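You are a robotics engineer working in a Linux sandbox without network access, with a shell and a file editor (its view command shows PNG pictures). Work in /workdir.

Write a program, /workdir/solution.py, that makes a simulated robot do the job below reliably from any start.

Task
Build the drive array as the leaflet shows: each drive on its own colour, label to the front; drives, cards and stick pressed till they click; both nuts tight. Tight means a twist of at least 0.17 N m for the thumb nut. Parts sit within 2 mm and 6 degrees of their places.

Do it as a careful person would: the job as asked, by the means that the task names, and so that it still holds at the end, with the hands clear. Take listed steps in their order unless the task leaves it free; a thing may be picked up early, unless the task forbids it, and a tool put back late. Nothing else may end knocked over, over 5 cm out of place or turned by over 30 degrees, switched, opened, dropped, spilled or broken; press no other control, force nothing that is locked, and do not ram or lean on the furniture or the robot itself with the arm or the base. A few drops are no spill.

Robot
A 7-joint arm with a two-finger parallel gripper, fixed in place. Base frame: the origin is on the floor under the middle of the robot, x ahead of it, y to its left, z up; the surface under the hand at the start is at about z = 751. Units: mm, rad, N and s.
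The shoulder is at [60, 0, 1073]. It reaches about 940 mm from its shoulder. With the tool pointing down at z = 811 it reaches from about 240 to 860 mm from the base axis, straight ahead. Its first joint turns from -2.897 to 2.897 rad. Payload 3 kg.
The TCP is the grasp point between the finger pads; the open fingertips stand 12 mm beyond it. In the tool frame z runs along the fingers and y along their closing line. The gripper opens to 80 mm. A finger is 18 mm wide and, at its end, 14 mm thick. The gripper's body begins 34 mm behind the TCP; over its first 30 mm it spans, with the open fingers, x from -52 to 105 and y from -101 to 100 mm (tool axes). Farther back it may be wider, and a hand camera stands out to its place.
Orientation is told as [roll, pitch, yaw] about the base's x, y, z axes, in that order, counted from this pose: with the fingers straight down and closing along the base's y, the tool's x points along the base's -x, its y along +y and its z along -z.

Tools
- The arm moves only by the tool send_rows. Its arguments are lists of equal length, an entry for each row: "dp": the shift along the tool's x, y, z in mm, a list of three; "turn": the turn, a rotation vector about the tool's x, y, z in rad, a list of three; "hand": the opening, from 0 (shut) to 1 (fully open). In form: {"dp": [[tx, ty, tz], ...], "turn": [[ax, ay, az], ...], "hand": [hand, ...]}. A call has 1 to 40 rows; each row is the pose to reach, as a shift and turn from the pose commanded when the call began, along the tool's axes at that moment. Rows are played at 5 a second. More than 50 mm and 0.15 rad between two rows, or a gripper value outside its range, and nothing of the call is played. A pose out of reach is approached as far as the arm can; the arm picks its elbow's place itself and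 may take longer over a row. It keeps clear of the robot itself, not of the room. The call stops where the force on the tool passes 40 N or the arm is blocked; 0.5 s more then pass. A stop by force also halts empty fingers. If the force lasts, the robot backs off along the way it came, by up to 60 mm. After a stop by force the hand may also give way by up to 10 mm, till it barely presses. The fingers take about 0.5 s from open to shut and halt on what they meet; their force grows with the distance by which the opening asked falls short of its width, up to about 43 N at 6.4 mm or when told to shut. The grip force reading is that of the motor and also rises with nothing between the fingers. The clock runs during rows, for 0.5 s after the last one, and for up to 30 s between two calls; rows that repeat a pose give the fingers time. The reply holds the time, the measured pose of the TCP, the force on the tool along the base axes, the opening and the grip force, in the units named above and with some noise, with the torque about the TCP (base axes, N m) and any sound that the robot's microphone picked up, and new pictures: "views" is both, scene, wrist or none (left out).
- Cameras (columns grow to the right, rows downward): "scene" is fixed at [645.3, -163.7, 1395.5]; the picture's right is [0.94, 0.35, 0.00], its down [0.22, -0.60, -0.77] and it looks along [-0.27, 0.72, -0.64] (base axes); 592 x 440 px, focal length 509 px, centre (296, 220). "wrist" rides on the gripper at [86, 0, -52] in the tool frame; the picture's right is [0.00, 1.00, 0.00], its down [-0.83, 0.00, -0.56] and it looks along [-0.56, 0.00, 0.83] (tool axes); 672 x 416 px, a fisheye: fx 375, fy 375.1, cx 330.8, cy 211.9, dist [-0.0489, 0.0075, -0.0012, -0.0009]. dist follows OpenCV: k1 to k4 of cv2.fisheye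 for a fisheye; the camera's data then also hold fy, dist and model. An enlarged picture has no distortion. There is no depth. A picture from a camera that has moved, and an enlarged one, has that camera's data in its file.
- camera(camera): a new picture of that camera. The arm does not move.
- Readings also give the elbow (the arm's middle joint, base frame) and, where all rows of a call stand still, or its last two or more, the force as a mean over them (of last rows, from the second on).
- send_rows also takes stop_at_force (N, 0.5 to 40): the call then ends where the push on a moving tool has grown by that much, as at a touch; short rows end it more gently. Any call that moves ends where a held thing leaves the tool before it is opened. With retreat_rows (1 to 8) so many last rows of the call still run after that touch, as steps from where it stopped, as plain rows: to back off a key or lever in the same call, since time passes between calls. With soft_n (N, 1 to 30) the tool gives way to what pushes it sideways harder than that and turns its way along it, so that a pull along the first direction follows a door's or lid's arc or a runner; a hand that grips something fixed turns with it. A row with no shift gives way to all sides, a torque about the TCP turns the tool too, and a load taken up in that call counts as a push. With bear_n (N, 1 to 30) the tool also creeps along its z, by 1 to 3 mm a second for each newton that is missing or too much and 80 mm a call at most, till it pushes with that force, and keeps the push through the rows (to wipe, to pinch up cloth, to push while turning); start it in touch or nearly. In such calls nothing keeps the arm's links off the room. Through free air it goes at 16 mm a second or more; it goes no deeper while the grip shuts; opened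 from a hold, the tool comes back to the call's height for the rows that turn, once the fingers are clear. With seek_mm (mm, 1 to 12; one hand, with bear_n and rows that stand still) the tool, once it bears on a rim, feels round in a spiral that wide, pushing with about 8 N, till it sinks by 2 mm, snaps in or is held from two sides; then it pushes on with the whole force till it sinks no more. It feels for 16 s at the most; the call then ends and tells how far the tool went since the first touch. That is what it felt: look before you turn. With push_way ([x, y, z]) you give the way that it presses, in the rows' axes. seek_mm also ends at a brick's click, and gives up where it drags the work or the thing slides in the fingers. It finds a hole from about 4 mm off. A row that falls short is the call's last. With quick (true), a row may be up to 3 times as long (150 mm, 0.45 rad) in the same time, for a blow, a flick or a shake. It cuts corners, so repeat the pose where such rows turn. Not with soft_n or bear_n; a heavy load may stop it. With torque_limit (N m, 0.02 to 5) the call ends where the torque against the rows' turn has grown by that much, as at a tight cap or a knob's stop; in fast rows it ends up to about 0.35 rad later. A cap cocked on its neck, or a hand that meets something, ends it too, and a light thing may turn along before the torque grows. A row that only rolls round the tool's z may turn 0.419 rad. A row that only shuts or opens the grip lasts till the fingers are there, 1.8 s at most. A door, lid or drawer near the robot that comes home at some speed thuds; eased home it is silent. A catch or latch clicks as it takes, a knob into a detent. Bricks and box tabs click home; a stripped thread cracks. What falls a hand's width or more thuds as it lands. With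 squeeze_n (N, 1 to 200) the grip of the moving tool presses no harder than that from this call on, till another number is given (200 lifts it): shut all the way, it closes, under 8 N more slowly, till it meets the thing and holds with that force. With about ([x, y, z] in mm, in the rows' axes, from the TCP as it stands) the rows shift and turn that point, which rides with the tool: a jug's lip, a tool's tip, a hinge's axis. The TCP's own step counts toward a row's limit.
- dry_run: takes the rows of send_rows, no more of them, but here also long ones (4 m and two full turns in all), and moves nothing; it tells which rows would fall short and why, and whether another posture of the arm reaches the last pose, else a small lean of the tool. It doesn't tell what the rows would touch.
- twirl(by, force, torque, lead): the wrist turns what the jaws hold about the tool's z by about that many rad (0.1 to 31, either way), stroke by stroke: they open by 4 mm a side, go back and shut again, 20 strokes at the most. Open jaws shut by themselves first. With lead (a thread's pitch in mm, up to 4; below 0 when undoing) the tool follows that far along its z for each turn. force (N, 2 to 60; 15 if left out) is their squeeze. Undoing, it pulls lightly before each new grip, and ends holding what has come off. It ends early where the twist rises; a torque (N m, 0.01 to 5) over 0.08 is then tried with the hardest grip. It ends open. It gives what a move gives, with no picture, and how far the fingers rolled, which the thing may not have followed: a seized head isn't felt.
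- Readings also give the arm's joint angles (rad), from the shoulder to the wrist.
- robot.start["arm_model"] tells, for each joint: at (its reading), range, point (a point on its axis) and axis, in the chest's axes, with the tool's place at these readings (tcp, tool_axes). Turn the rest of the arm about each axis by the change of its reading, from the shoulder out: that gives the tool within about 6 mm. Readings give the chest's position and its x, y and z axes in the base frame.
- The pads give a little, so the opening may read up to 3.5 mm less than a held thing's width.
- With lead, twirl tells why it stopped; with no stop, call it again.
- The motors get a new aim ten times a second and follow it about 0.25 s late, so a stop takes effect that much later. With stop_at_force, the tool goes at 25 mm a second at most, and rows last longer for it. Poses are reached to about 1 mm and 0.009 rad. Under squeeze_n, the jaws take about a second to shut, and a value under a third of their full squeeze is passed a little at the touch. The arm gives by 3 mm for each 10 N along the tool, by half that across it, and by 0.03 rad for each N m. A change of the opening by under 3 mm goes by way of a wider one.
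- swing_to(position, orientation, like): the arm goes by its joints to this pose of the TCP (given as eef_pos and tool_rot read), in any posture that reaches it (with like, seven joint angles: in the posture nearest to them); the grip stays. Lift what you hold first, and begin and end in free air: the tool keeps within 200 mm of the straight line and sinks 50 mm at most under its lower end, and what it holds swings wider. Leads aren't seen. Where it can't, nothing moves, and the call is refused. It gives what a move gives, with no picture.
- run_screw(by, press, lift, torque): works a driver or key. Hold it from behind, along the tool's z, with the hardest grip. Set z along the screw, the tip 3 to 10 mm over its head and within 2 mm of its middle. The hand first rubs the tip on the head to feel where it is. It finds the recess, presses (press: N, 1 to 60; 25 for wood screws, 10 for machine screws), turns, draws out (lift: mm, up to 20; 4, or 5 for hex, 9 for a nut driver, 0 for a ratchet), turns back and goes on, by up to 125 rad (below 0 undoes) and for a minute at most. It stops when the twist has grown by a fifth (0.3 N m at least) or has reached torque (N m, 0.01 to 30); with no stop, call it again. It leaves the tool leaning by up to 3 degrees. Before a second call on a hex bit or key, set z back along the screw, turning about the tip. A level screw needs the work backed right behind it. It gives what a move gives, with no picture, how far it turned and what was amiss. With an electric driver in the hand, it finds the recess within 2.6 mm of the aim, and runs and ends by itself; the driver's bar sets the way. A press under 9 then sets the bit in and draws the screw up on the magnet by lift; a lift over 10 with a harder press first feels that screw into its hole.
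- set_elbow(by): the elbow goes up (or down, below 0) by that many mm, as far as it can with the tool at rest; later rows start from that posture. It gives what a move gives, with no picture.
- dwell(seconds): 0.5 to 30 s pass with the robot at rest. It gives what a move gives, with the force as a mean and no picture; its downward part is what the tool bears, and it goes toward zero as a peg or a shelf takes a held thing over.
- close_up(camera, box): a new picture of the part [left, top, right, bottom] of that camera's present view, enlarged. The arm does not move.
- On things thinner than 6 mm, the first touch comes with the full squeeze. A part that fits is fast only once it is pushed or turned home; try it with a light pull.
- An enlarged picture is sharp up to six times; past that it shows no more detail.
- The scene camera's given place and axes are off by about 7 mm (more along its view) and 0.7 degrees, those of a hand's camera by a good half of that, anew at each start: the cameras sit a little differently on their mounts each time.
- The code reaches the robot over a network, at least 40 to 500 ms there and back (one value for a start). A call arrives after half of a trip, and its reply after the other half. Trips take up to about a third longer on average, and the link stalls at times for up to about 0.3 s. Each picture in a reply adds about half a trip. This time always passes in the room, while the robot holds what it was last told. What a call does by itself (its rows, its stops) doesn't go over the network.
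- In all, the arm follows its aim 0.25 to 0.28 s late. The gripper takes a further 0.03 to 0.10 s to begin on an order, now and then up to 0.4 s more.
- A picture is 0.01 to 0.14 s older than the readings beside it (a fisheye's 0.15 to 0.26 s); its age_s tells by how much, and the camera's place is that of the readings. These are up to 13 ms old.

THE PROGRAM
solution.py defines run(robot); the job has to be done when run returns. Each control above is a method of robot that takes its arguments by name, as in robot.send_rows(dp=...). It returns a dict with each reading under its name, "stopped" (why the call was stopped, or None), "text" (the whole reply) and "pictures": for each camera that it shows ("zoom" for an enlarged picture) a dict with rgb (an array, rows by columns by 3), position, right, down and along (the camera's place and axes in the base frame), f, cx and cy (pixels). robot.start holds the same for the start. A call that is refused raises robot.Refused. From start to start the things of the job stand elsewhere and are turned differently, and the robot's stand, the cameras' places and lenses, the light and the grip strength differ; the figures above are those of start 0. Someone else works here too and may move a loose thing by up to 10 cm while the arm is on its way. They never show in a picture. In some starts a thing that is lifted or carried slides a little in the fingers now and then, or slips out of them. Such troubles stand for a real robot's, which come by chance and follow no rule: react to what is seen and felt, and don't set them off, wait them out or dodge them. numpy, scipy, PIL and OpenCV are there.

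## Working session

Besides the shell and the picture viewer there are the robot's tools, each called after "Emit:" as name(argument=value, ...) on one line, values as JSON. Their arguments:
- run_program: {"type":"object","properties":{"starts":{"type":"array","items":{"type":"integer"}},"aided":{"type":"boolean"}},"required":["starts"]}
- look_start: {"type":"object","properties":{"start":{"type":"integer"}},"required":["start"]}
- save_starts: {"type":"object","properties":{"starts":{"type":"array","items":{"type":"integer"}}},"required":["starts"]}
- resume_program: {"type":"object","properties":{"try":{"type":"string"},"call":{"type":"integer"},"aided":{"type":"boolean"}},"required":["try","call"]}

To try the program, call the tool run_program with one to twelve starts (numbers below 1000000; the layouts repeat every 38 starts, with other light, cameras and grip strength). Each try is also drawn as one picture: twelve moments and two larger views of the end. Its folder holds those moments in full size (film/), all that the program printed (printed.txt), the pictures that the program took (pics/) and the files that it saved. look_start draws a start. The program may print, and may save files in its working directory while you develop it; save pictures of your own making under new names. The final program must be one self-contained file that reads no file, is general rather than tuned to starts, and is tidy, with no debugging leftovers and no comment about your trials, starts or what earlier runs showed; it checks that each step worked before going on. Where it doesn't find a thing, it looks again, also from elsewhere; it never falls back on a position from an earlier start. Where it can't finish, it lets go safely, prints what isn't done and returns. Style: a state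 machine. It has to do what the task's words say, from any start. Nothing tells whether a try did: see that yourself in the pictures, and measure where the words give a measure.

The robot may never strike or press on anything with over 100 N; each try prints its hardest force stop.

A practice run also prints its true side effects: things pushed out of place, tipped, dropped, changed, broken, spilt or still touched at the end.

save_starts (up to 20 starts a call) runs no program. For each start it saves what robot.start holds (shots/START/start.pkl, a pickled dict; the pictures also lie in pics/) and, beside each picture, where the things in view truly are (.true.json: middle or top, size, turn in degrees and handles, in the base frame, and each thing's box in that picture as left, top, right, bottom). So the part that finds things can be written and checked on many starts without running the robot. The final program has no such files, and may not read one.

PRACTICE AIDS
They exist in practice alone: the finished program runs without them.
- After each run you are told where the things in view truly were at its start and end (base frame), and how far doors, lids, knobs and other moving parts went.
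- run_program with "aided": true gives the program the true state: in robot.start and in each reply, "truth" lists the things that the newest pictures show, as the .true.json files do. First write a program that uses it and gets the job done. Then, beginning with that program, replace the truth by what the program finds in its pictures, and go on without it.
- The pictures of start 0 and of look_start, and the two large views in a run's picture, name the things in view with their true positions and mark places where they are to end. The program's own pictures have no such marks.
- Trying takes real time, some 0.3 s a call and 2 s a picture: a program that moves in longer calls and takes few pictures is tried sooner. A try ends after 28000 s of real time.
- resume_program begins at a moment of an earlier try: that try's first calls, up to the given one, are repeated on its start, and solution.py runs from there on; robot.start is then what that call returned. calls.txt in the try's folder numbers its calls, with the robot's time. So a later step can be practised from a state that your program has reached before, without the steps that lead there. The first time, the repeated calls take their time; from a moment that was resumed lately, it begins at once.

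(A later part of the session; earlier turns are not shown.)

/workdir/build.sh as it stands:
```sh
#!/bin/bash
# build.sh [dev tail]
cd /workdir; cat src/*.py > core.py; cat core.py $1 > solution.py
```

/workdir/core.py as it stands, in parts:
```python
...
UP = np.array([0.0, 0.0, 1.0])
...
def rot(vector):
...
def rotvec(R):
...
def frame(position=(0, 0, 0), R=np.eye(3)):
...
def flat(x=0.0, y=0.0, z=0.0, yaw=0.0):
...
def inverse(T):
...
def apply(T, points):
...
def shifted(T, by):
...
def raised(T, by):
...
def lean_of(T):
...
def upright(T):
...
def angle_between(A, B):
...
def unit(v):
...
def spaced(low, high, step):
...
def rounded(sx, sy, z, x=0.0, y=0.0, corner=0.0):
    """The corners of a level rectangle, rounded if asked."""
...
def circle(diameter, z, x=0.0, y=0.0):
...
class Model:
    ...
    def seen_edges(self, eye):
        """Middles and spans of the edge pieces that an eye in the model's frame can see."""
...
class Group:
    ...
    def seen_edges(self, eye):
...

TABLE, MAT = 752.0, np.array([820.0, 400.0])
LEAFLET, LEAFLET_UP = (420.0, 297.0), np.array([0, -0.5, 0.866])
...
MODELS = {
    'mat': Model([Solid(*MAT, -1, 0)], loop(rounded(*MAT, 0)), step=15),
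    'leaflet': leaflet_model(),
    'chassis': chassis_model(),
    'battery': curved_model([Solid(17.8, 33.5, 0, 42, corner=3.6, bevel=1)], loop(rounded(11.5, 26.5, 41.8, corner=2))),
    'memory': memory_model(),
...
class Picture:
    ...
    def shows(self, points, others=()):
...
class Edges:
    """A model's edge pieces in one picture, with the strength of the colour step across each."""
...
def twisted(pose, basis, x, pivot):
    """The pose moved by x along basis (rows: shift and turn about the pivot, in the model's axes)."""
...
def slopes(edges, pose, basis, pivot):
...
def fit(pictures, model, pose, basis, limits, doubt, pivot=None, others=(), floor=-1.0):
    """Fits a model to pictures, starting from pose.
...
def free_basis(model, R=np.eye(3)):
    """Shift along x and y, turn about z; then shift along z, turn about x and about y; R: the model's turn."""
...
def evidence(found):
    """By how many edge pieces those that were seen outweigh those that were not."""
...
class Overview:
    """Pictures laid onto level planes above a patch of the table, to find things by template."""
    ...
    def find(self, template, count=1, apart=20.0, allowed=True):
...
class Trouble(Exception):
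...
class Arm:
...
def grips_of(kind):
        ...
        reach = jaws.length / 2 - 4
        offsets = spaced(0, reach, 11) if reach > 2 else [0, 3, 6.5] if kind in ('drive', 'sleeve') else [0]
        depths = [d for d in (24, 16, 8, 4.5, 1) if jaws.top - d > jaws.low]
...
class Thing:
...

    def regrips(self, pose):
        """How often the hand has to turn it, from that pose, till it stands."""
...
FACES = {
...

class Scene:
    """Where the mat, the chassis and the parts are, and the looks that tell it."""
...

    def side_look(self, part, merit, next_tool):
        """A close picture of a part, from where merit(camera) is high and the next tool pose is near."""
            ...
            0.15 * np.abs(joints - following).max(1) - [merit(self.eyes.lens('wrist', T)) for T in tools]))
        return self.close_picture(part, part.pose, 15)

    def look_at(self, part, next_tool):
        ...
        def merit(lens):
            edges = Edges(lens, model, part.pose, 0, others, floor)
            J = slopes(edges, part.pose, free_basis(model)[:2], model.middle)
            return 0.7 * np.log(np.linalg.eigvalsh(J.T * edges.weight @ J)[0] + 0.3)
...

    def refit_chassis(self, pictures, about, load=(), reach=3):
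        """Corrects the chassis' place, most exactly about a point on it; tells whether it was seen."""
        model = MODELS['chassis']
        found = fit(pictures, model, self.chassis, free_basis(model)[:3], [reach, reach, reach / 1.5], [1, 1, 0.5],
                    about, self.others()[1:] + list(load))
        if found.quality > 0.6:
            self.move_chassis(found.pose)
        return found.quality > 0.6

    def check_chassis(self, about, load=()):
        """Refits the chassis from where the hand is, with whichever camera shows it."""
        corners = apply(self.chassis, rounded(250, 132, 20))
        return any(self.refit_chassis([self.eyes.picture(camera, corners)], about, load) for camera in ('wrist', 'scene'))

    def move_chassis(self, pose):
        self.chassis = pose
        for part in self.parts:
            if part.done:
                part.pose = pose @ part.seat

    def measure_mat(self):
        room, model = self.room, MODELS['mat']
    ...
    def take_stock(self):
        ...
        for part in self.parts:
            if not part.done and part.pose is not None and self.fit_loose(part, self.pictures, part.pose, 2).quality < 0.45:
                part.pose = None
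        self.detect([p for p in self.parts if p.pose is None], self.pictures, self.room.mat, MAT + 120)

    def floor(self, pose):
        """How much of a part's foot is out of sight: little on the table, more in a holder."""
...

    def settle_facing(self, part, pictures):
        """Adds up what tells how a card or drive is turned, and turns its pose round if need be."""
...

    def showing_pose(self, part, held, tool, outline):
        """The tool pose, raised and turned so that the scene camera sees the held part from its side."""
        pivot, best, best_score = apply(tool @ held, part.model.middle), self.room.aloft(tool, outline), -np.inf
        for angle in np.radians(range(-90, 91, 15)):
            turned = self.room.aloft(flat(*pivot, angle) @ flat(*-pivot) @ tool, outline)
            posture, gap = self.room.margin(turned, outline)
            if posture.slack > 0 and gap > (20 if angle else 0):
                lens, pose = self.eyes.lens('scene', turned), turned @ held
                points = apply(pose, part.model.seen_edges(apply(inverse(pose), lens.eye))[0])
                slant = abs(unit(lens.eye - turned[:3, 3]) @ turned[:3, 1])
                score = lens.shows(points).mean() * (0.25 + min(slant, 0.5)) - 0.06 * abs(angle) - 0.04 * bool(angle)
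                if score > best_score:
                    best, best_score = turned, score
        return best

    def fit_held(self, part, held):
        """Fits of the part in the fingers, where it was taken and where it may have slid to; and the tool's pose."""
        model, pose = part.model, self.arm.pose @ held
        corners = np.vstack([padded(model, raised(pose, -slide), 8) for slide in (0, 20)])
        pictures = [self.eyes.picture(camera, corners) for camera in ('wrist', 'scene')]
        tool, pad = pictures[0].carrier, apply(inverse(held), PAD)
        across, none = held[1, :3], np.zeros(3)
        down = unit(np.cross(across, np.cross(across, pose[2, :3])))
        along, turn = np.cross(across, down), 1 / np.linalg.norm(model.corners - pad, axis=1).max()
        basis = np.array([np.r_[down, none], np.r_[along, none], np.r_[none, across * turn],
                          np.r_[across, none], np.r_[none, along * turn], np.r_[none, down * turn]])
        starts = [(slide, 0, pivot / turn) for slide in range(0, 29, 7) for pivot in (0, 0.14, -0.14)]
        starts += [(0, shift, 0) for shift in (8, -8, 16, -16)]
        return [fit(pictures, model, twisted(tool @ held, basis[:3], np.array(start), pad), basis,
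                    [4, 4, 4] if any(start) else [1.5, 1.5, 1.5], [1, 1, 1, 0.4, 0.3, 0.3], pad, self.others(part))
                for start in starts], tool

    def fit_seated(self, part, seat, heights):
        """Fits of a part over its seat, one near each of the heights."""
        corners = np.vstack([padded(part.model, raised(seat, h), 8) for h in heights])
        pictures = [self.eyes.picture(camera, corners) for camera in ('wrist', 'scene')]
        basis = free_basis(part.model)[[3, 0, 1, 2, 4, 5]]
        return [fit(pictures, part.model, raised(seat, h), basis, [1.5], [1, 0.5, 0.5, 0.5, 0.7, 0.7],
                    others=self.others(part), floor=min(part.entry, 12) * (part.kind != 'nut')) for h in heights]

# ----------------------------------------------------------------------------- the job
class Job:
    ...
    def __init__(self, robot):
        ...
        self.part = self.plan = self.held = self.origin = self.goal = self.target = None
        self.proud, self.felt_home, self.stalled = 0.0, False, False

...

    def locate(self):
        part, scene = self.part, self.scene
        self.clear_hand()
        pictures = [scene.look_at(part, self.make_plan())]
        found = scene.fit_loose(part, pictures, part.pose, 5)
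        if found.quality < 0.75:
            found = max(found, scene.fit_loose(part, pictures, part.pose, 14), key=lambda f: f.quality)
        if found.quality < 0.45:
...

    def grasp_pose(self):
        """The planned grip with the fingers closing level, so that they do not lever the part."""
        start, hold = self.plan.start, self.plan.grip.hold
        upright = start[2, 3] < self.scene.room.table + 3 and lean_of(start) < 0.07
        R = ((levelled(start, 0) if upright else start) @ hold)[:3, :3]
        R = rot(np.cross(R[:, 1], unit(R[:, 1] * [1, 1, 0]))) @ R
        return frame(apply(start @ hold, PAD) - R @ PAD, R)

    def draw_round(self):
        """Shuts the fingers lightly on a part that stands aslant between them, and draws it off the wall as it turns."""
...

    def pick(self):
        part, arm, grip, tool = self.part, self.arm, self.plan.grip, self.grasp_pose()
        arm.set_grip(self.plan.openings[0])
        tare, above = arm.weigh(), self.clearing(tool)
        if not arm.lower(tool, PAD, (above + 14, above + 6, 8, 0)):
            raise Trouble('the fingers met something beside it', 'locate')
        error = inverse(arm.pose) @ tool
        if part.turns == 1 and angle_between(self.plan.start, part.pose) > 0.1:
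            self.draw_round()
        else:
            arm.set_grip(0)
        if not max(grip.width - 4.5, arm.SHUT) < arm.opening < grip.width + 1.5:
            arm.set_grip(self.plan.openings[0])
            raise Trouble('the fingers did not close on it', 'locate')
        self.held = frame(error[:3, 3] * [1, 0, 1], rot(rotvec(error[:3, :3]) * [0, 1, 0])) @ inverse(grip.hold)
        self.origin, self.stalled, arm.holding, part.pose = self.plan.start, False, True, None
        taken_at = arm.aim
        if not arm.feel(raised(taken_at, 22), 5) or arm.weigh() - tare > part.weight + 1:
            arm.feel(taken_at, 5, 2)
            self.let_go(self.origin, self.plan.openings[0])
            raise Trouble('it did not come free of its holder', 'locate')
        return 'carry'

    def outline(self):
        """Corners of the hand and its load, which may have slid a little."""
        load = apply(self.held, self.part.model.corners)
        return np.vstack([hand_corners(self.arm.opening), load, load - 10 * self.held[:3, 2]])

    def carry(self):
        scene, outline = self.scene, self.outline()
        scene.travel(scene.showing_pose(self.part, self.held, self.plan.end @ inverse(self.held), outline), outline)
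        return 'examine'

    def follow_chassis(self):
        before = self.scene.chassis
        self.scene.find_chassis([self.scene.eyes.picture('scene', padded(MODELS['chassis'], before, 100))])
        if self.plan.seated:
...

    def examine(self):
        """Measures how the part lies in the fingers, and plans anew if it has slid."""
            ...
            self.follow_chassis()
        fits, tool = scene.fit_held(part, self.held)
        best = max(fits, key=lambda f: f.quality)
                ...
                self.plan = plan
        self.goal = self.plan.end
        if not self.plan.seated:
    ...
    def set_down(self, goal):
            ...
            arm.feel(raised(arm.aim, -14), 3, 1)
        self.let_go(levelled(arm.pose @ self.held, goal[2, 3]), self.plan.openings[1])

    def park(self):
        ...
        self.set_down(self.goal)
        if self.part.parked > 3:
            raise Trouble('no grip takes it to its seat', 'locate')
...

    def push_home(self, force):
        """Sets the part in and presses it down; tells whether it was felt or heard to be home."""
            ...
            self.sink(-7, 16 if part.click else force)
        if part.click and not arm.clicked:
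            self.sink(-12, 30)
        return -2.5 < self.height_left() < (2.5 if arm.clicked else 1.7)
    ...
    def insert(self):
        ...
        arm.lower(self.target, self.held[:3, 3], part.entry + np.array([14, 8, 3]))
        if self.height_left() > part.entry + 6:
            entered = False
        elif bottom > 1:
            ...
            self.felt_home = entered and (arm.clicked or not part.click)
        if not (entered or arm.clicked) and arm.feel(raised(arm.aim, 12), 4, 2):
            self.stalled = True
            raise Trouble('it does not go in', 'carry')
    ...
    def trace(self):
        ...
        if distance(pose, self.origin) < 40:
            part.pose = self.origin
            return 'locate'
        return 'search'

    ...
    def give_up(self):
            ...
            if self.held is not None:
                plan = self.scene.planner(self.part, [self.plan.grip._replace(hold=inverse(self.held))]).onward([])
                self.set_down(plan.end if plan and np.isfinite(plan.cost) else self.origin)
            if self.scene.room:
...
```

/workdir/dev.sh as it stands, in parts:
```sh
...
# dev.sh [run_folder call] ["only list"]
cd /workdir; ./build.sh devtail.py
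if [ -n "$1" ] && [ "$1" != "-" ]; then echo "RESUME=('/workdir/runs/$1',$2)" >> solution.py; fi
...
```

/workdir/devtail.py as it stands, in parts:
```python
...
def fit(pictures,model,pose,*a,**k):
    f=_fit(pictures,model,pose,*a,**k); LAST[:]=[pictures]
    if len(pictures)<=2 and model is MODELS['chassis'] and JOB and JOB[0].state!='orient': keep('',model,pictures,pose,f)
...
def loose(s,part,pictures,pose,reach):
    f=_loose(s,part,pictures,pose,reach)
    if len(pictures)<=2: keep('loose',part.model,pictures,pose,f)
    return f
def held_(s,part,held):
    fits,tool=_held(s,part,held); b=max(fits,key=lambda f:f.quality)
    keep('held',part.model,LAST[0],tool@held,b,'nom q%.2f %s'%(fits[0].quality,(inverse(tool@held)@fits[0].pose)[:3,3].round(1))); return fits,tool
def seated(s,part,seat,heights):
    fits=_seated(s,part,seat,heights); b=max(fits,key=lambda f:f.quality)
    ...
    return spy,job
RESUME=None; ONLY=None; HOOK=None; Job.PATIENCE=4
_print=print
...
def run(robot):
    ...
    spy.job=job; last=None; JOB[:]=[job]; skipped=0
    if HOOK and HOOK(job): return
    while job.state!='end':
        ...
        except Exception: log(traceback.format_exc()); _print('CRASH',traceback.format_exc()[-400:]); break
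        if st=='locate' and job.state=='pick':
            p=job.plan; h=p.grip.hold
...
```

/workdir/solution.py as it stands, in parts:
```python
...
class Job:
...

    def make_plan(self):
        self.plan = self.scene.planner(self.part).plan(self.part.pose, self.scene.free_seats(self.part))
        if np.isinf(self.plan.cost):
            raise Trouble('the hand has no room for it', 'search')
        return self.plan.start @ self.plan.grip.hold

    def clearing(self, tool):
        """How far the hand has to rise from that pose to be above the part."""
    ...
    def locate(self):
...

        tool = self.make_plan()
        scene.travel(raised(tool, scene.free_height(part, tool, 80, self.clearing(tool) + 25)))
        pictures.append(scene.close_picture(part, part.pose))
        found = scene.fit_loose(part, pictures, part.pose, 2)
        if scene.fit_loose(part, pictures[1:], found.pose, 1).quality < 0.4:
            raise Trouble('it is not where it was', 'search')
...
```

```bash
cd /workdir && cat > tmp/e2.py <<'E'
from ed import *
# ---- sight
span(S,'    def refit_chassis(','    def move_chassis','''    def refit_chassis(self, pictures, about, load=(), reach=3):
        """Corrects the chassis' place, most exactly about a point on it; tells whether it was seen."""
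        model, others = MODELS['chassis'], self.others()[1:] + list(load)
        still, moved = (fit(pictures, model, self.chassis, free_basis(model)[:3], limits, doubt, about, others)
                        for limits, doubt in (([], [0.3, 0.3, 0.15]), ([reach, reach, reach / 1.5], [1, 1, 0.5])))
        found = moved if moved.quality > still.quality + 0.1 and evidence(moved) > 6 else still
        if found.quality > 0.6:
            self.move_chassis(found.pose)
        return found.quality > 0.6

    def check_chassis(self, about, load):
        """Refits the chassis from where the hand is, with the scene camera too if the hand camera shows little."""
        corners = apply(self.chassis, rounded(250, 132, 20))
        near = self.eyes.picture('wrist', corners)
        plenty = len(Edges(near, MODELS['chassis'], self.chassis, 0, self.others()[1:] + load).points) > 60
        if plenty and self.refit_chassis([near], about, load):
            return True
        far = self.eyes.picture('scene', corners)
        return self.refit_chassis([near, far], about, load) or self.refit_chassis([far], about, load)

''')
sub(S,'''quality < 0.45:
                part.pose = None''','''quality < 0.45:
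                part.lose()''')
span(S,'    def floor(self, pose):','    def settle_facing','''    def in_holder(self, pose):
        return upright(pose) and pose[2, 3] > self.room.table + 3

    def floor(self, pose):
        """How much of a part's foot is out of sight: little on the table, more in a holder."""
        return 11 if self.in_holder(pose) else 1 if upright(pose) else -1

    def fit_loose(self, part, pictures, pose, reach):
        """Fits a part that rests on the table or in its holder, or else leans in some way."""
        model, others, floor = part.model, self.others(part), self.floor(pose)
        basis, lean = free_basis(model, pose[:3, :3]), 1.5 if floor > 1 else 0.4
        limits = [reach, reach, min(reach, 3)] if part.turns or not upright(pose) else [reach, reach]
        found = fit(pictures, model, pose, basis, limits, [2, 2, 2, 0.3, lean, lean], others=others, floor=floor)
        top = UP * model.height if upright(pose) else model.middle
        overhang = apply(inverse(self.room.mat), found.pose[:3, 3])[0] - TABLE_END
        if upright(pose) and overhang > 2:
            turn = found.pose[:3, :3].T @ self.room.mat[:3, 1] * overhang / model.height
            leaning = found.pose @ frame(top, rot(turn)) @ frame(-top)
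            return fit(pictures, model, leaning, basis, [2, 2], [1, 1, 1, 0.3, 0.7, 0.7], top, others, floor)
        if 0.25 < found.quality < 0.7:
            tipped = fit(pictures, model, found.pose, basis[[4, 5, 3, 0, 1, 2]], [5, 5, 2], [2, 2, 1, 1, 1, 1],
                         top, others, floor)
            if tipped.quality > found.quality + 0.15:
                return tipped
        return found

    def detect(self, parts, pictures, place, size):
        """Looks for the parts in a patch of the table, the most distinct ones first."""
        view = Overview(pictures, place, size, 1.6)
        points = apply(place, view.grid)
        x, y, _ = np.moveaxis(apply(inverse(self.room.mat), points), -1, 0)
        on_table = (np.abs(x) < MAT[0] / 2 + 25) & (np.abs(y) < MAT[1] / 2 + 60)
        for part in sorted(parts, key=lambda p: p.colours[0] in ('white', 'black', 'steel')):
            allowed, best = on_table.copy(), 0.06
            for model, pose in self.others(part):
                for solid in model.solids[:2]:
                    level = points + UP * (apply(pose, solid.middle)[2] - place[2, 3])
                    allowed &= solid.gap(apply(inverse(pose), level)) > 5
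            for rest in part.likely_rests():
                period = 2 * np.pi if part.kind == 'comb' or not upright(rest) else np.pi if part.turns else 1e-3
                for score, spot in view.find(part_template(part.model, part.colours, rest, period), 4, allowed=allowed):
                    found = self.fit_loose(part, pictures, spot @ rest, 3)
                    if found.quality > 0.45 and score * found.quality ** 2 > best:
                        best, part.pose = score * found.quality ** 2, found.pose
            if part.pose is not None:
                part.facing = 0.0
                self.settle_facing(part, pictures)
                if self.in_holder(part.pose):
                    part.holder = part.holder_at(part.pose)

    def study(self, part):
        """Looks at a part from three sides, to tell how it lies and which way round."""
        pictures, middle = [], apply(part.pose, part.model.middle)

        def merit(lens):
            way = unit(lens.eye - middle)
            apart = min([np.linalg.norm(way - unit(p.eye - middle)) for p in pictures] + [1.0])
            return 2 * apart - way[2] + 2 * lens.shows(apply(part.pose, part.model.corners), self.others(part)).mean()

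        while len(pictures) < 3:
            pictures.append(self.side_look(part, merit, self.arm.aim, 40))
        part.lose()
        self.detect([part], pictures, flat(*middle[:2], self.room.table), (200, 200))
        if part.pose is None:
            raise Trouble('it is not where it was', 'search')
        if part.kind not in FACES and not self.in_holder(part.pose):
            fits = [self.fit_loose(part, pictures, part.pose @ turned_over(part.model, turn), 2)
                    for turn in np.pi * np.eye(4, 3, -1)]
            part.pose = max(fits, key=lambda f: evidence(f) + 4 * upright(f.pose)).pose
        part.strayed = False

''')
sub(S,'def side_look(self, part, merit, next_tool):','def side_look(self, part, merit, next_tool, margin=15):')
sub(S,'return self.close_picture(part, part.pose, 15)','return self.close_picture(part, part.pose, margin)')
sub(S,'J = slopes(edges, part.pose, free_basis(model)[:2], model.middle)','J = slopes(edges, part.pose, free_basis(model, part.pose[:3, :3])[:2], model.middle)')
span(S,'    def showing_pose','    def fit_seated','''    def showing_pose(self, part, held, tool, outline):
        """The tool pose, raised, turned and shifted so that the scene camera sees the held part from its side."""
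        room, pivot = self.room, apply(tool @ held, part.model.middle)
        spots = [pivot] + [p for p in pivot + circle(240, 0)[::2]
                           if (np.abs(apply(inverse(room.mat), p)[:2]) < MAT / 2 - 60).all()]
        best, best_score = room.aloft(tool, outline), -np.inf
        for spot, angle in itertools.product(spots, np.radians(range(-90, 91, 15))):
            turned = room.aloft(flat(*spot, angle) @ flat(*-pivot) @ tool, outline)
            effort = 0.06 * abs(angle) + 0.04 * bool(angle) + 0.15 * (spot is not pivot)
            posture, gap = room.margin(turned, outline)
            if posture.slack > 0 and gap > (20 if effort else 0) and 0.75 - effort > best_score:
                lens, pose = self.eyes.lens('scene', turned), turned @ held
                points = apply(pose, part.model.seen_edges(apply(inverse(pose), lens.eye))[0])
                slant = abs(unit(lens.eye - turned[:3, 3]) @ turned[:3, 1])
                score = lens.shows(points).mean() * (0.25 + min(slant, 0.5)) - effort
                if score > best_score:
                    best, best_score = turned, score
        return best

    def fit_held(self, part, held, pivots):
        """The part's pose in the tool's axes, how well it was seen, and whether it has slid or pivoted."""
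        model, pose = part.model, self.arm.pose @ held
        corners = np.vstack([padded(model, raised(pose, -slide), 8) for slide in (0, 20)])
        pictures = [self.eyes.picture(camera, corners) for camera in ('wrist', 'scene')]
        tool, pad = pictures[0].carrier, apply(inverse(held), PAD)
        across, none = held[1, :3], np.zeros(3)
        down = unit(np.cross(across, np.cross(across, pose[2, :3])))
        along, turn = np.cross(across, down), 1 / np.linalg.norm(model.corners - pad, axis=1).max()
        basis = np.array([np.r_[down, none], np.r_[along, none], np.r_[none, across * turn],
                          np.r_[across, none], np.r_[none, along * turn], np.r_[none, down * turn]])
        starts = [(slide, 0, pivot / turn) for slide in range(0, 29, 7) for pivot in pivots]
        starts += [(0, shift, 0) for shift in (8, -8, 16, -16) if any(pivots)]
        fits = [fit(pictures, model, twisted(tool @ held, basis[:3], np.array(start), pad), basis,
                    [4, 4, 4] if any(start) else [1.5, 1.5, 1.5], [1, 1, 1, 0.4, 0.3, 0.3], pad, self.others(part))
                for start in starts]
        best = max(fits, key=lambda f: f.quality)
        slid = best.quality > max(fits[0].quality + 0.1, 0.5) and gap_between(model, best.pose, tool @ held) > 2.5
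        found = best if slid else fits[0]
        views = sum(len(e.points) > 12 for e in found.edges)
        return Held(inverse(tool) @ found.pose, found.quality > 0.6 and views == 2, slid)

''')
sub(S,'''class Scene:''','''# pose: of a part in the tool's axes; sure: whether both cameras show it so; slid: whether it is clearly not as it was
Held = namedtuple('Held', 'pose sure slid')


class Scene:''')
sub(S,'''"""The part's pose in the tool's axes, how well it was seen, and whether it has slid or pivoted."""''','''"""How the part is Held; it is sought where it was, and where it may have slid or pivoted to."""''')
sub(M,'TABLE, MAT = 752.0, np.array([820.0, 400.0])','TABLE, MAT, TABLE_END = 752.0, np.array([820.0, 400.0]), 417.0')
sub(P,'''    def regrips(self, pose):''','''    def likely_rests(self):
        """Upright as it has stood; once it has strayed, also on its sides."""
        stood = [flat(z=self.lifted * (not self.parked))]
        return stood + [T for T in self.rests if self.strayed and not np.allclose(T, stood[0])]

    def regrips(self, pose):''')
# ---- job
span(J,'    def locate(self):','        found = scene.fit_loose(part, pictures, part.pose, 5)','''    def locate(self):
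        part, scene = self.part, self.scene
        self.clear_hand()
        if part.strayed:
            scene.study(part)
        pictures = [scene.look_at(part, self.make_plan())]
''')
span(J,'    def grasp_pose','    def draw_round','''    def grasp_pose(self):
        """The planned grip with the fingers closing level, so that they do not lever the part."""
        start, hold = self.plan.start, self.plan.grip.hold
        plumb = upright(start) and not self.scene.in_holder(start) and lean_of(start) < 0.07
        R = ((levelled(start, 0) if plumb else start) @ hold)[:3, :3]
        R = rot(np.cross(R[:, 1], unit(R[:, 1] * [1, 1, 0]))) @ R
        return frame(apply(start @ hold, PAD) - R @ PAD, R)

''')
span(J,'    def pick(self):','    def outline','''    def pick(self):
        part, arm, grip, tool = self.part, self.arm, self.plan.grip, self.grasp_pose()
        arm.set_grip(self.plan.openings[0])
        self.tare, above = arm.weigh(), self.clearing(tool)
        if not arm.lower(tool, PAD, (above + 14, above + 6, 8, 0)):
            if arm.pose[2, 3] - tool[2, 3] > 2.5 or apply(arm.pose, TIPS)[:, 2].min() > self.scene.room.table + 3:
                raise Trouble('the fingers met something beside it', 'locate')
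        error = inverse(arm.pose) @ tool
        if part.kind == 'comb' and upright(part.pose) and angle_between(self.plan.start, part.pose) > 0.1:
            self.draw_round()
        else:
            arm.set_grip(0)
        if not max(grip.width - 4.5, arm.SHUT) < arm.opening < grip.width + 1.5:
            arm.set_grip(self.plan.openings[0])
            raise Trouble('the fingers did not close on it', 'locate')
        self.held = frame(error[:3, 3] * [1, 0, 1], rot(rotvec(error[:3, :3]) * [0, 1, 0])) @ inverse(grip.hold)
        self.origin, self.stalled, arm.holding, part.pose = self.plan.start, False, True, None
        return 'lift'

    def lift(self):
        """Lifts the part a little; sets it back if it is stuck, or if it has slid and can be taken afresh."""
        part, arm, taken_at = self.part, self.arm, self.arm.aim
        if not arm.feel(raised(taken_at, 22), 5) or arm.weigh() - self.tare > part.weight + 1:
            arm.feel(taken_at, 5, 2)
            self.let_go(self.origin, self.plan.openings[0])
            raise Trouble('it did not come free of its holder', 'locate')
        seen = self.scene.fit_held(part, self.held, [0])
        slide = (arm.pose @ self.held - arm.pose @ seen.pose)[2, 3]
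        if seen.slid and slide > (13 if self.scene.in_holder(self.origin) else 5) and self.setbacks < 3:
            arm.feel(taken_at, 3, 1)
            if abs((arm.pose @ seen.pose - self.origin)[2, 3]) < 3:
                self.let_go(self.origin, self.plan.openings[0])
                raise Trouble('it slid in the fingers', 'locate')
        return 'carry'

''')
span(J,'        fits, tool = scene.fit_held(part, self.held)','        self.goal = self.plan.end','''        seen = scene.fit_held(part, self.held, (0, 0.14, -0.14, 0.28, -0.28)[:5 if self.stalled else 3])
        if seen.slid or (seen.sure and (self.stalled or part.kind in SWAYING)):
            self.held = seen.pose
            plan = self.plan_onward(scene.free_seats(part) if self.plan.seated else [])
            if np.isfinite(plan.cost):
                self.plan = plan
''')
sub(J,'''    def examine(self):''','''    def plan_onward(self, seats):
        return self.scene.planner(self.part, [self.plan.grip._replace(hold=inverse(self.held))]).onward(seats)

    def examine(self):''')
sub(J,"self.let_go(levelled(arm.pose @ self.held, goal[2, 3]), self.plan.openings[1])","self.let_go(goal, self.plan.openings[1])")
sub(J,"if self.part.parked > 3:","if self.part.parked > 5:")
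sub(J,'''        if part.click and not arm.clicked:
            self.sink(-12, 30)''','''        if part.click and not arm.clicked and self.height_left() > -2:
            self.sink(-12, 30)''')
sub(J,'''    def push_home(self, force):''','''    def find_grooves(self):
        """Taps a drive down lightly, here and to either side, till its foot is between the combs' teeth."""
        arm, over = self.arm, self.arm.aim
        for offset in (0, 4, -4, 8, -8):
            arm.rows([shifted(over, offset * self.goal[:3, 1])] * 2)
            if self.sink(self.part.entry - 10, 4):
                arm.feel(raised(over, -23), 8, 2)
                return True
            arm.feel(raised(arm.aim, (over - arm.aim)[2, 3]), 4)
        return False

    def push_home(self, force):''')
sub(J,'''        if self.height_left() > part.entry + 6:
            entered = False''','''        if self.height_left() > part.entry + 6 or (part.kind == 'drive' and not self.find_grooves()):
            entered = False''')
sub(J,'''        if not (entered or arm.clicked) and arm.feel(raised(arm.aim, 12), 4, 2):
            self.stalled = True''','''        guided = self.height_left() < part.entry - 3
        if not (entered or arm.clicked) and (arm.feel(raised(arm.aim, 12), 4, 2) or not guided):
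            self.stalled = True''')
sub(J,'''            part.pose = None
            raise Trouble('it is not at its seat', 'search')''','''            part.lose()
            raise Trouble('it is not at its seat', 'search')''')
sub(J,'''            part.pose = self.origin
            return 'locate'
        return 'search\'''','''            part.pose, part.strayed = self.origin, True
            return 'locate'
        part.lose()
        return 'search\'''')
sub(J,'''                plan = self.scene.planner(self.part, [self.plan.grip._replace(hold=inverse(self.held))]).onward([])
                self.set_down(plan.end if plan and np.isfinite(plan.cost) else self.origin)''','''                plan = self.plan_onward([])
                self.set_down(plan.end if np.isfinite(plan.cost) else self.origin)''')
sub(J,"self.proud, self.felt_home, self.stalled = 0.0, False, False","self.proud, self.tare, self.felt_home, self.stalled = 0.0, 0.0, False, False")
span('devtail.py','def held_(','def seated(','''FL=[]
def held_(s,part,held,pivots):
    FL.clear(); r=_held(s,part,held,pivots); tool=LAST[0][0].carrier; b=max(FL,key=lambda f:f.quality)
    keep('held',part.model,LAST[0],tool@held,b,'nom q%.2f %s'%(FL[0].quality,(inverse(tool@held)@FL[0].pose)[:3,3].round(1))+' SURE'*bool(r.sure)+' SLID'*bool(r.slid)); return r
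''')
sub('devtail.py',"f=_fit(pictures,model,pose,*a,**k); LAST[:]=[pictures]","f=_fit(pictures,model,pose,*a,**k); LAST[:]=[pictures]; FL.append(f); del FL[:-60]")
sub('devtail.py',"if len(pictures)<=2: keep('loose'","if len(pictures)<=2 or (len(pictures)==3 and reach==2): keep('loose'")
E
python3 tmp/e2.py && ./build.sh && python3 lint.py core.py; grep -n "part.pose = None\|pose = None" src/*.py; cat ev.sh; ./ev.sh 029_start2 "no room" 12 2 1 | cut -c1-200
```

```text
undefined set()
unused ['run']
unknown attrs {'mean'}
unread attrs set()
free gather {'others', 'model', 'pictures', 'floor'}
free posed {'basis', 'start', 'pictures'}
free misfit {'doubt', 'posed', 'sets'}
free pair {'posts'}
free merit {'others', 'model', 'floor', 'part'}
free merit {'self', 'pictures', 'part', 'middle'}
free merit {'normal', 'slant', 'others', 'probes', 'part'}
long [262]
src/70_job.py:220:        self.held, self.part.pose = None, pose
#!/bin/bash
# ev.sh run pattern [before] [after] [nth]: log lines round an event
n=$(grep -n "$2" /workdir/runs/$1/log.txt | sed -n "${5:-1}p" | cut -d: -f1)
sed -n "$((n-${3:-8})),$((n+${4:-4}))p" /workdir/runs/$1/log.txt | sed -e "s/{'stop_at_force': \([0-9]*\)[0-9.]*}/<\1/" -e "s/{'bear_n': \([0-9.]*\)[^}]*}/seek\1/" -e 's/send_ //' -e 's/, / /g' -e 's/  */ /g' -e 's/\[ /[/g' -e 's/ \]/]/g' -e 's/ t[0-9]* F/ F/' -e 's/ pic[0-9]*//' -e 's/; the commanded pose.*//' -e 's/the tool went since the first touch/went/' | { [ -n "$Q" ] && cat || sed -e 's/Q \[[^]]*\] //'; } | grep -v '^   at\|^ at ' | cut -c1-${W:-150}
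#503 insert (1157s)
 #504 2 <5 F [-0.3 0.5 -0.5] o 13.6 rel [0.5 -0. 86.9] r[0.1 -0.1 -0.2] 
 #505 1 <5 F [0.9 0.0 -0.6] o 13.6 rel [0.7 0.1 82.1] r[0.1 -0.1 -0.] 
 #506 1 <5 F [0.4 -0.8 -0.8] o 13.6 rel [0.4 0.4 77.2] r[0.1 -0.1 -0.] 
 #507 20 <6 F [0.4 0.6 0.2] o 13.6 rel [0.5 -0.4 61.7] r[0.1 -0.1 -0.] STOP
 #508 3 seek6.0 F [-0.31 0.02 1.65] o 13.6 rel [-0.1 0.4 0.8] r[-0.4 0.1 -0.5] went: [1.0 0.4 -61.3] | stopped in row 3: it sank and bears again or is
 #509 8 <6 F [0.1 0.7 -0.1] o 13.6 rel [-0.2 0.4 0.8] r[-0.4 0.1 -0.5] STOP
#509 release (1181s)
#511 check (1184s)
 fit 56 seated sleeve q0.97 [55 53] d [-0.2 0.4 0.6] r[0.1 0.1 -0.] 96 68 68 65 s0.13
#515 choose (1189s)
#515 locate second sleeve (1189s)
TROUBLE second sleeve: the hand has no room for it
#515 search (1192s)
```

```bash
cd /workdir && cat > t30.py <<'E'
from sn import *
import time
job=job_at('029_start2',515); sc=job.scene
for p in sc.parts:
    if p.kind=='sleeve' and not p.done:
        print(p.name,brief(inverse(sc.room.mat)@p.pose))
        f=sc.fit_loose(p,sc.pictures,p.pose,2); print('%.2f'%f.quality,brief(inverse(sc.room.mat)@f.pose),[len(e.points) for e in f.edges])
        f=sc.fit_loose(p,sc.pictures,f.pose,2); print('%.2f'%f.quality,brief(inverse(sc.room.mat)@f.pose))
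        r=sc.planner(p).plan(f.pose,sc.free_seats(p)); print(r.cost,r.seated,np.degrees(lean_of(r.grip.hold)))
for run,n in (('029_start16',120),('029_start24',357)):
    print(run,[k for k in snaps(run) if abs(k-n)<40])
E
python3 t30.py; ./ev.sh 029_start16 "left the fingers" 8 12 1 | cut -c1-160;  ./ev.sh 029_start24 "left the fingers" 6 8 1 | cut -c1-160
```

```text
second sleeve [424.8 -70.   -0.6] r[ 0.6  2.1 -3.1]
0.66 [418.5 -67.9  -0.9] r[ 2.3  9.9 -7.7] [22, 75, 86, 87]
0.69 [418.4 -67.9  -1.1] r[ 2.4 10.  -7. ]
inf True 0.0
029_start16 [86, 90, 98, 102, 109, 119, 120, 143]
029_start24 [322, 334, 338, 346, 356, 357, 379]
 #110 3 F [-0.04 -0.12 -0.1] o 32.1 
 #111 8 F [0.03 0.19 0.11] o 32.1 
 #116 3 F [0.12 0.05 0.44] o 17.5 
 HELD #117k purple cache battery [0.3 0.6 0.4 0. 0.1]
 #118 8 F [-0.06 0.04 -0.51] o 17.5 
#118 carry (367s)
 TRUTH #119 carry purple cache battery [430. 273. 769.] -80.0 90
 #119 11 <8 F [0.7 0.0 0.1] o 0.0 stopped in row 5: the held thing left the tool
TROUBLE purple battery: it has left the fingers
#119 lost (370s)
#120 search (371s)
 #353 3 F [-0.08 0.18 0.16] o 19.7 
 HELD #354k guide comb [2.4 5.9 -23. 1. 0.5]
 #355 8 F [-0.41 0.16 2.41] o 19.1 
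#355 carry (884s)
 TRUTH #356 carry guide comb [141. 690. 800.] 42.0 90
 #356 11 <8 F [0.1 0.6 -0.4] o 0.2 heard: thud | stopped in row 11: the held thing left the tool
TROUBLE second comb: it has left the fingers
#356 lost (888s)
#357 search (889s)
```

```bash
cd /workdir && cat > t30.py <<'E'
from sn import *
import time
job=job_at('029_start2',515); sc=job.scene; room=sc.room
p=[p for p in sc.parts if p.kind=='sleeve' and not p.done][0]
print(brief(room.mat), brief(inverse(room.mat)@room.leaflet))
for x,roll,pitch in ((417,0,.165),(418.4,0,.165),(418.4,.04,.175),(417,.04,.165),(416,0,.12),(419,0,.14),(419,0,.19)):
    p.pose=room.mat@frame((x,-68,0),rot([roll,pitch,0])); pl=sc.planner(p); t=pl.take(p.pose); k=(t.cost+pl.costs).argmin()
    r=pl.plan(p.pose,sc.free_seats(p)); T=inverse(room.mat)@t.pose[k]@pl.holds[k]
    print(x,roll,pitch,'n',np.isfinite(t.cost).sum(),'%.1f'%t.cost[k],'z',T[:3,2],'y',T[:3,1],'pad',apply(pl.holds[k],PAD),t.opening[k],'plan %.1f'%r.cost,r.seated)
E
python3 t30.py; python3 - <<'E'
from t10 import *
for s in (2,14):
    print([ (t['name'],t['centre'],t.get('tilt'),t['yaw']) for t in truth_all(s) if 'sleeve' in t['name']])
E
python3 t12.py 2 14 | tr '|' '\n' | grep slee
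```

```text
[611.3 162.1 752. ] r[ 0.  0. 90.] [-100.9 -259.6    0. ] r[0.  0.  5.6]
417 0 0.165 n 2 2.5 z [ 0.58 -0.   -0.81] y [ 0.  1. -0.] pad [ 0.   6.5 33. ] 29.0 plan 4.3 True
418.4 0 0.165 n 0 inf z [ 0.  0. -1.] y [ 0. -1.  0.] pad [ 0.  -6.5 33. ] 0.0 plan inf True
418.4 0.04 0.175 n 0 inf z [ 0.  0. -1.] y [ 0. -1.  0.] pad [ 0.  -6.5 33. ] 0.0 plan inf True
417 0.04 0.165 n 2 2.9 z [ 0.58  0.03 -0.81] y [0.   1.   0.04] pad [ 0.   6.5 33. ] 29.0 plan 4.7 True
416 0 0.12 n 12 1.6 z [ 0.62 -0.   -0.79] y [ 0.  1. -0.] pad [ 0.   6.5 41. ] 29.0 plan 3.5 True
419 0 0.14 n 2 2.5 z [ 0.6 -0.  -0.8] y [ 0.  1. -0.] pad [ 0.   6.5 33. ] 29.0 plan 4.3 True
419 0 0.19 n 0 inf z [ 0.  0. -1.] y [ 0. -1.  0.] pad [ 0.  -6.5 33. ] 0.0 plan inf True
[('long sleeve', [752.0, 435.0, 780.0], 0, 122.0), ('long sleeve', [681.0, 585.0, 779.0], 10, -128.0)]
[('long sleeve', [515.0, 388.0, 780.0], 0, 40.0), ('long sleeve', [653.0, 635.0, 779.0], 9, -67.0)]
 slee 0.5 w15 l14 o0 z16 
 slee 4.6 w15 l45 o6 z24 
 slee 0.1 w15 l0 o0 z16 
 slee 6.3 w15 l55 o6 z8 
```

```bash
cd /workdir && python3 - <<'E'
from ed import *
sub(P,"offsets = spaced(0, reach, 11) if reach > 2 else [0, 3, 6.5] if kind in ('drive', 'sleeve') else [0]","offsets = spaced(0, reach, 11) if reach > 2 else {'drive': [0, 3, 6.5], 'sleeve': [0, 3, 6.5, 8.5]}.get(kind, [0])")
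E
./build.sh; python3 t30.py; python3 t12.py 2 14 | tr '|' '\n' | grep slee
```

```text
[611.3 162.1 752. ] r[ 0.  0. 90.] [-100.9 -259.6    0. ] r[0.  0.  5.6]
417 0 0.165 n 7 2.5 z [ 0.58 -0.   -0.81] y [ 0.  1. -0.] pad [ 0.   6.5 33. ] 29.0 plan 4.3 True
418.4 0 0.165 n 4 2.4 z [ 0.58 -0.   -0.81] y [ 0.  1. -0.] pad [ 0.   8.5 33. ] 29.0 plan 5.0 True
418.4 0.04 0.175 n 2 3.0 z [ 0.57  0.03 -0.82] y [0.   1.   0.04] pad [ 0.   8.5 33. ] 29.0 plan 5.6 True
417 0.04 0.165 n 7 2.9 z [ 0.58  0.03 -0.81] y [0.   1.   0.04] pad [ 0.   6.5 33. ] 29.0 plan 4.7 True
416 0 0.12 n 18 1.6 z [ 0.62 -0.   -0.79] y [ 0.  1. -0.] pad [ 0.   6.5 41. ] 29.0 plan 3.5 True
419 0 0.14 n 8 2.5 z [ 0.6 -0.  -0.8] y [ 0.  1. -0.] pad [ 0.   6.5 33. ] 29.0 plan 4.3 True
419 0 0.19 n 1 3.4 z [ 0.7  -0.   -0.72] y [ 0.  1. -0.] pad [ 0.   8.5 41. ] 29.0 plan 6.2 True
 slee 0.5 w15 l14 o0 z16 
 slee 4.6 w15 l45 o6 z24 
 slee 0.1 w15 l0 o0 z16 
 slee 6.1 w15 l55 o8 z8 
```

```bash
cd /workdir && python3 - <<'E'
from ed import *
span(J,'    def make_plan(self):','    def clearing','''    def make_plan(self):
        """Plans the part's way; returns the tool's pose for taking it, or the present one if there is none."""
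        self.plan = self.scene.planner(self.part).plan(self.part.pose, self.scene.free_seats(self.part))
        return self.plan.start @ self.plan.grip.hold if np.isfinite(self.plan.cost) else self.arm.aim

''')
sub(J,'''        tool = self.make_plan()
        scene.travel(''','''        tool = self.make_plan()
        if np.isinf(self.plan.cost):
            part.lose()
            raise Trouble('the hand has no room for it', 'search')
        scene.travel(''')
sub('devtail.py','RESUME=None; ONLY=None;','''def which(robot):
    p=np.array(robot.start['pictures']['scene']['position'])
    return min(CASES,key=lambda s:np.linalg.norm(p-pickle.load(open('/workdir/shots/%d/start.pkl'%s,'rb'))['pictures']['scene']['position']))
def drop(job,height,tilt):
    arm,sc=job.arm,job.scene; spot=job.scene.planner(job.part,[job.plan.grip]).free_spots()[0]; o=job.outline()
    T=max((frame(spot[:3,3],rot(UP*y)@rot([0,tilt,0])@TOOL_DOWN) for y in np.arange(12)*.52),key=lambda T:arm.chain.solve(raised(T,100)).slack)
    T=raised(T,752+height-apply(T,o)[:,2].min()); sc.travel(T,o); arm.grip=80.
    try: arm.rest(6)
    except Trouble: pass
    arm.holding=False; job.state=job.trace(); log('DROPPED',job.state)
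CASES={}; RESUME=None; ONLY=None;''')
sub('devtail.py','''    if HOOK and''','''    global ONLY
    dropping=None
    if CASES: ONLY,dropping=CASES[which(robot)]
    if HOOK and''')
sub('devtail.py','''        if st=='locate' and job.state=='pick':''','''        if dropping and st=='lift' and job.state=='carry' and job.part.kind==dropping[0]: drop(job,*dropping[1:]); dropping=None
        if st=='locate' and job.state=='pick':''')
E
./dev.sh && cat >> solution.py <<'E'
CASES={2:(['memory','comb','sleeve'],None),16:(['battery','fan'],('battery',25,1.0)),24:(['comb'],('comb',25,1.0)),5:(['fan','filter'],('fan',20,1.0)),
 11:(['stick','filter'],('filter',20,0.8)),34:(['comb','drive'],None),21:(['comb','drive'],None),13:(['comb','sleeve'],('sleeve',15,1.0))}
E
```

```text
(no output)
```

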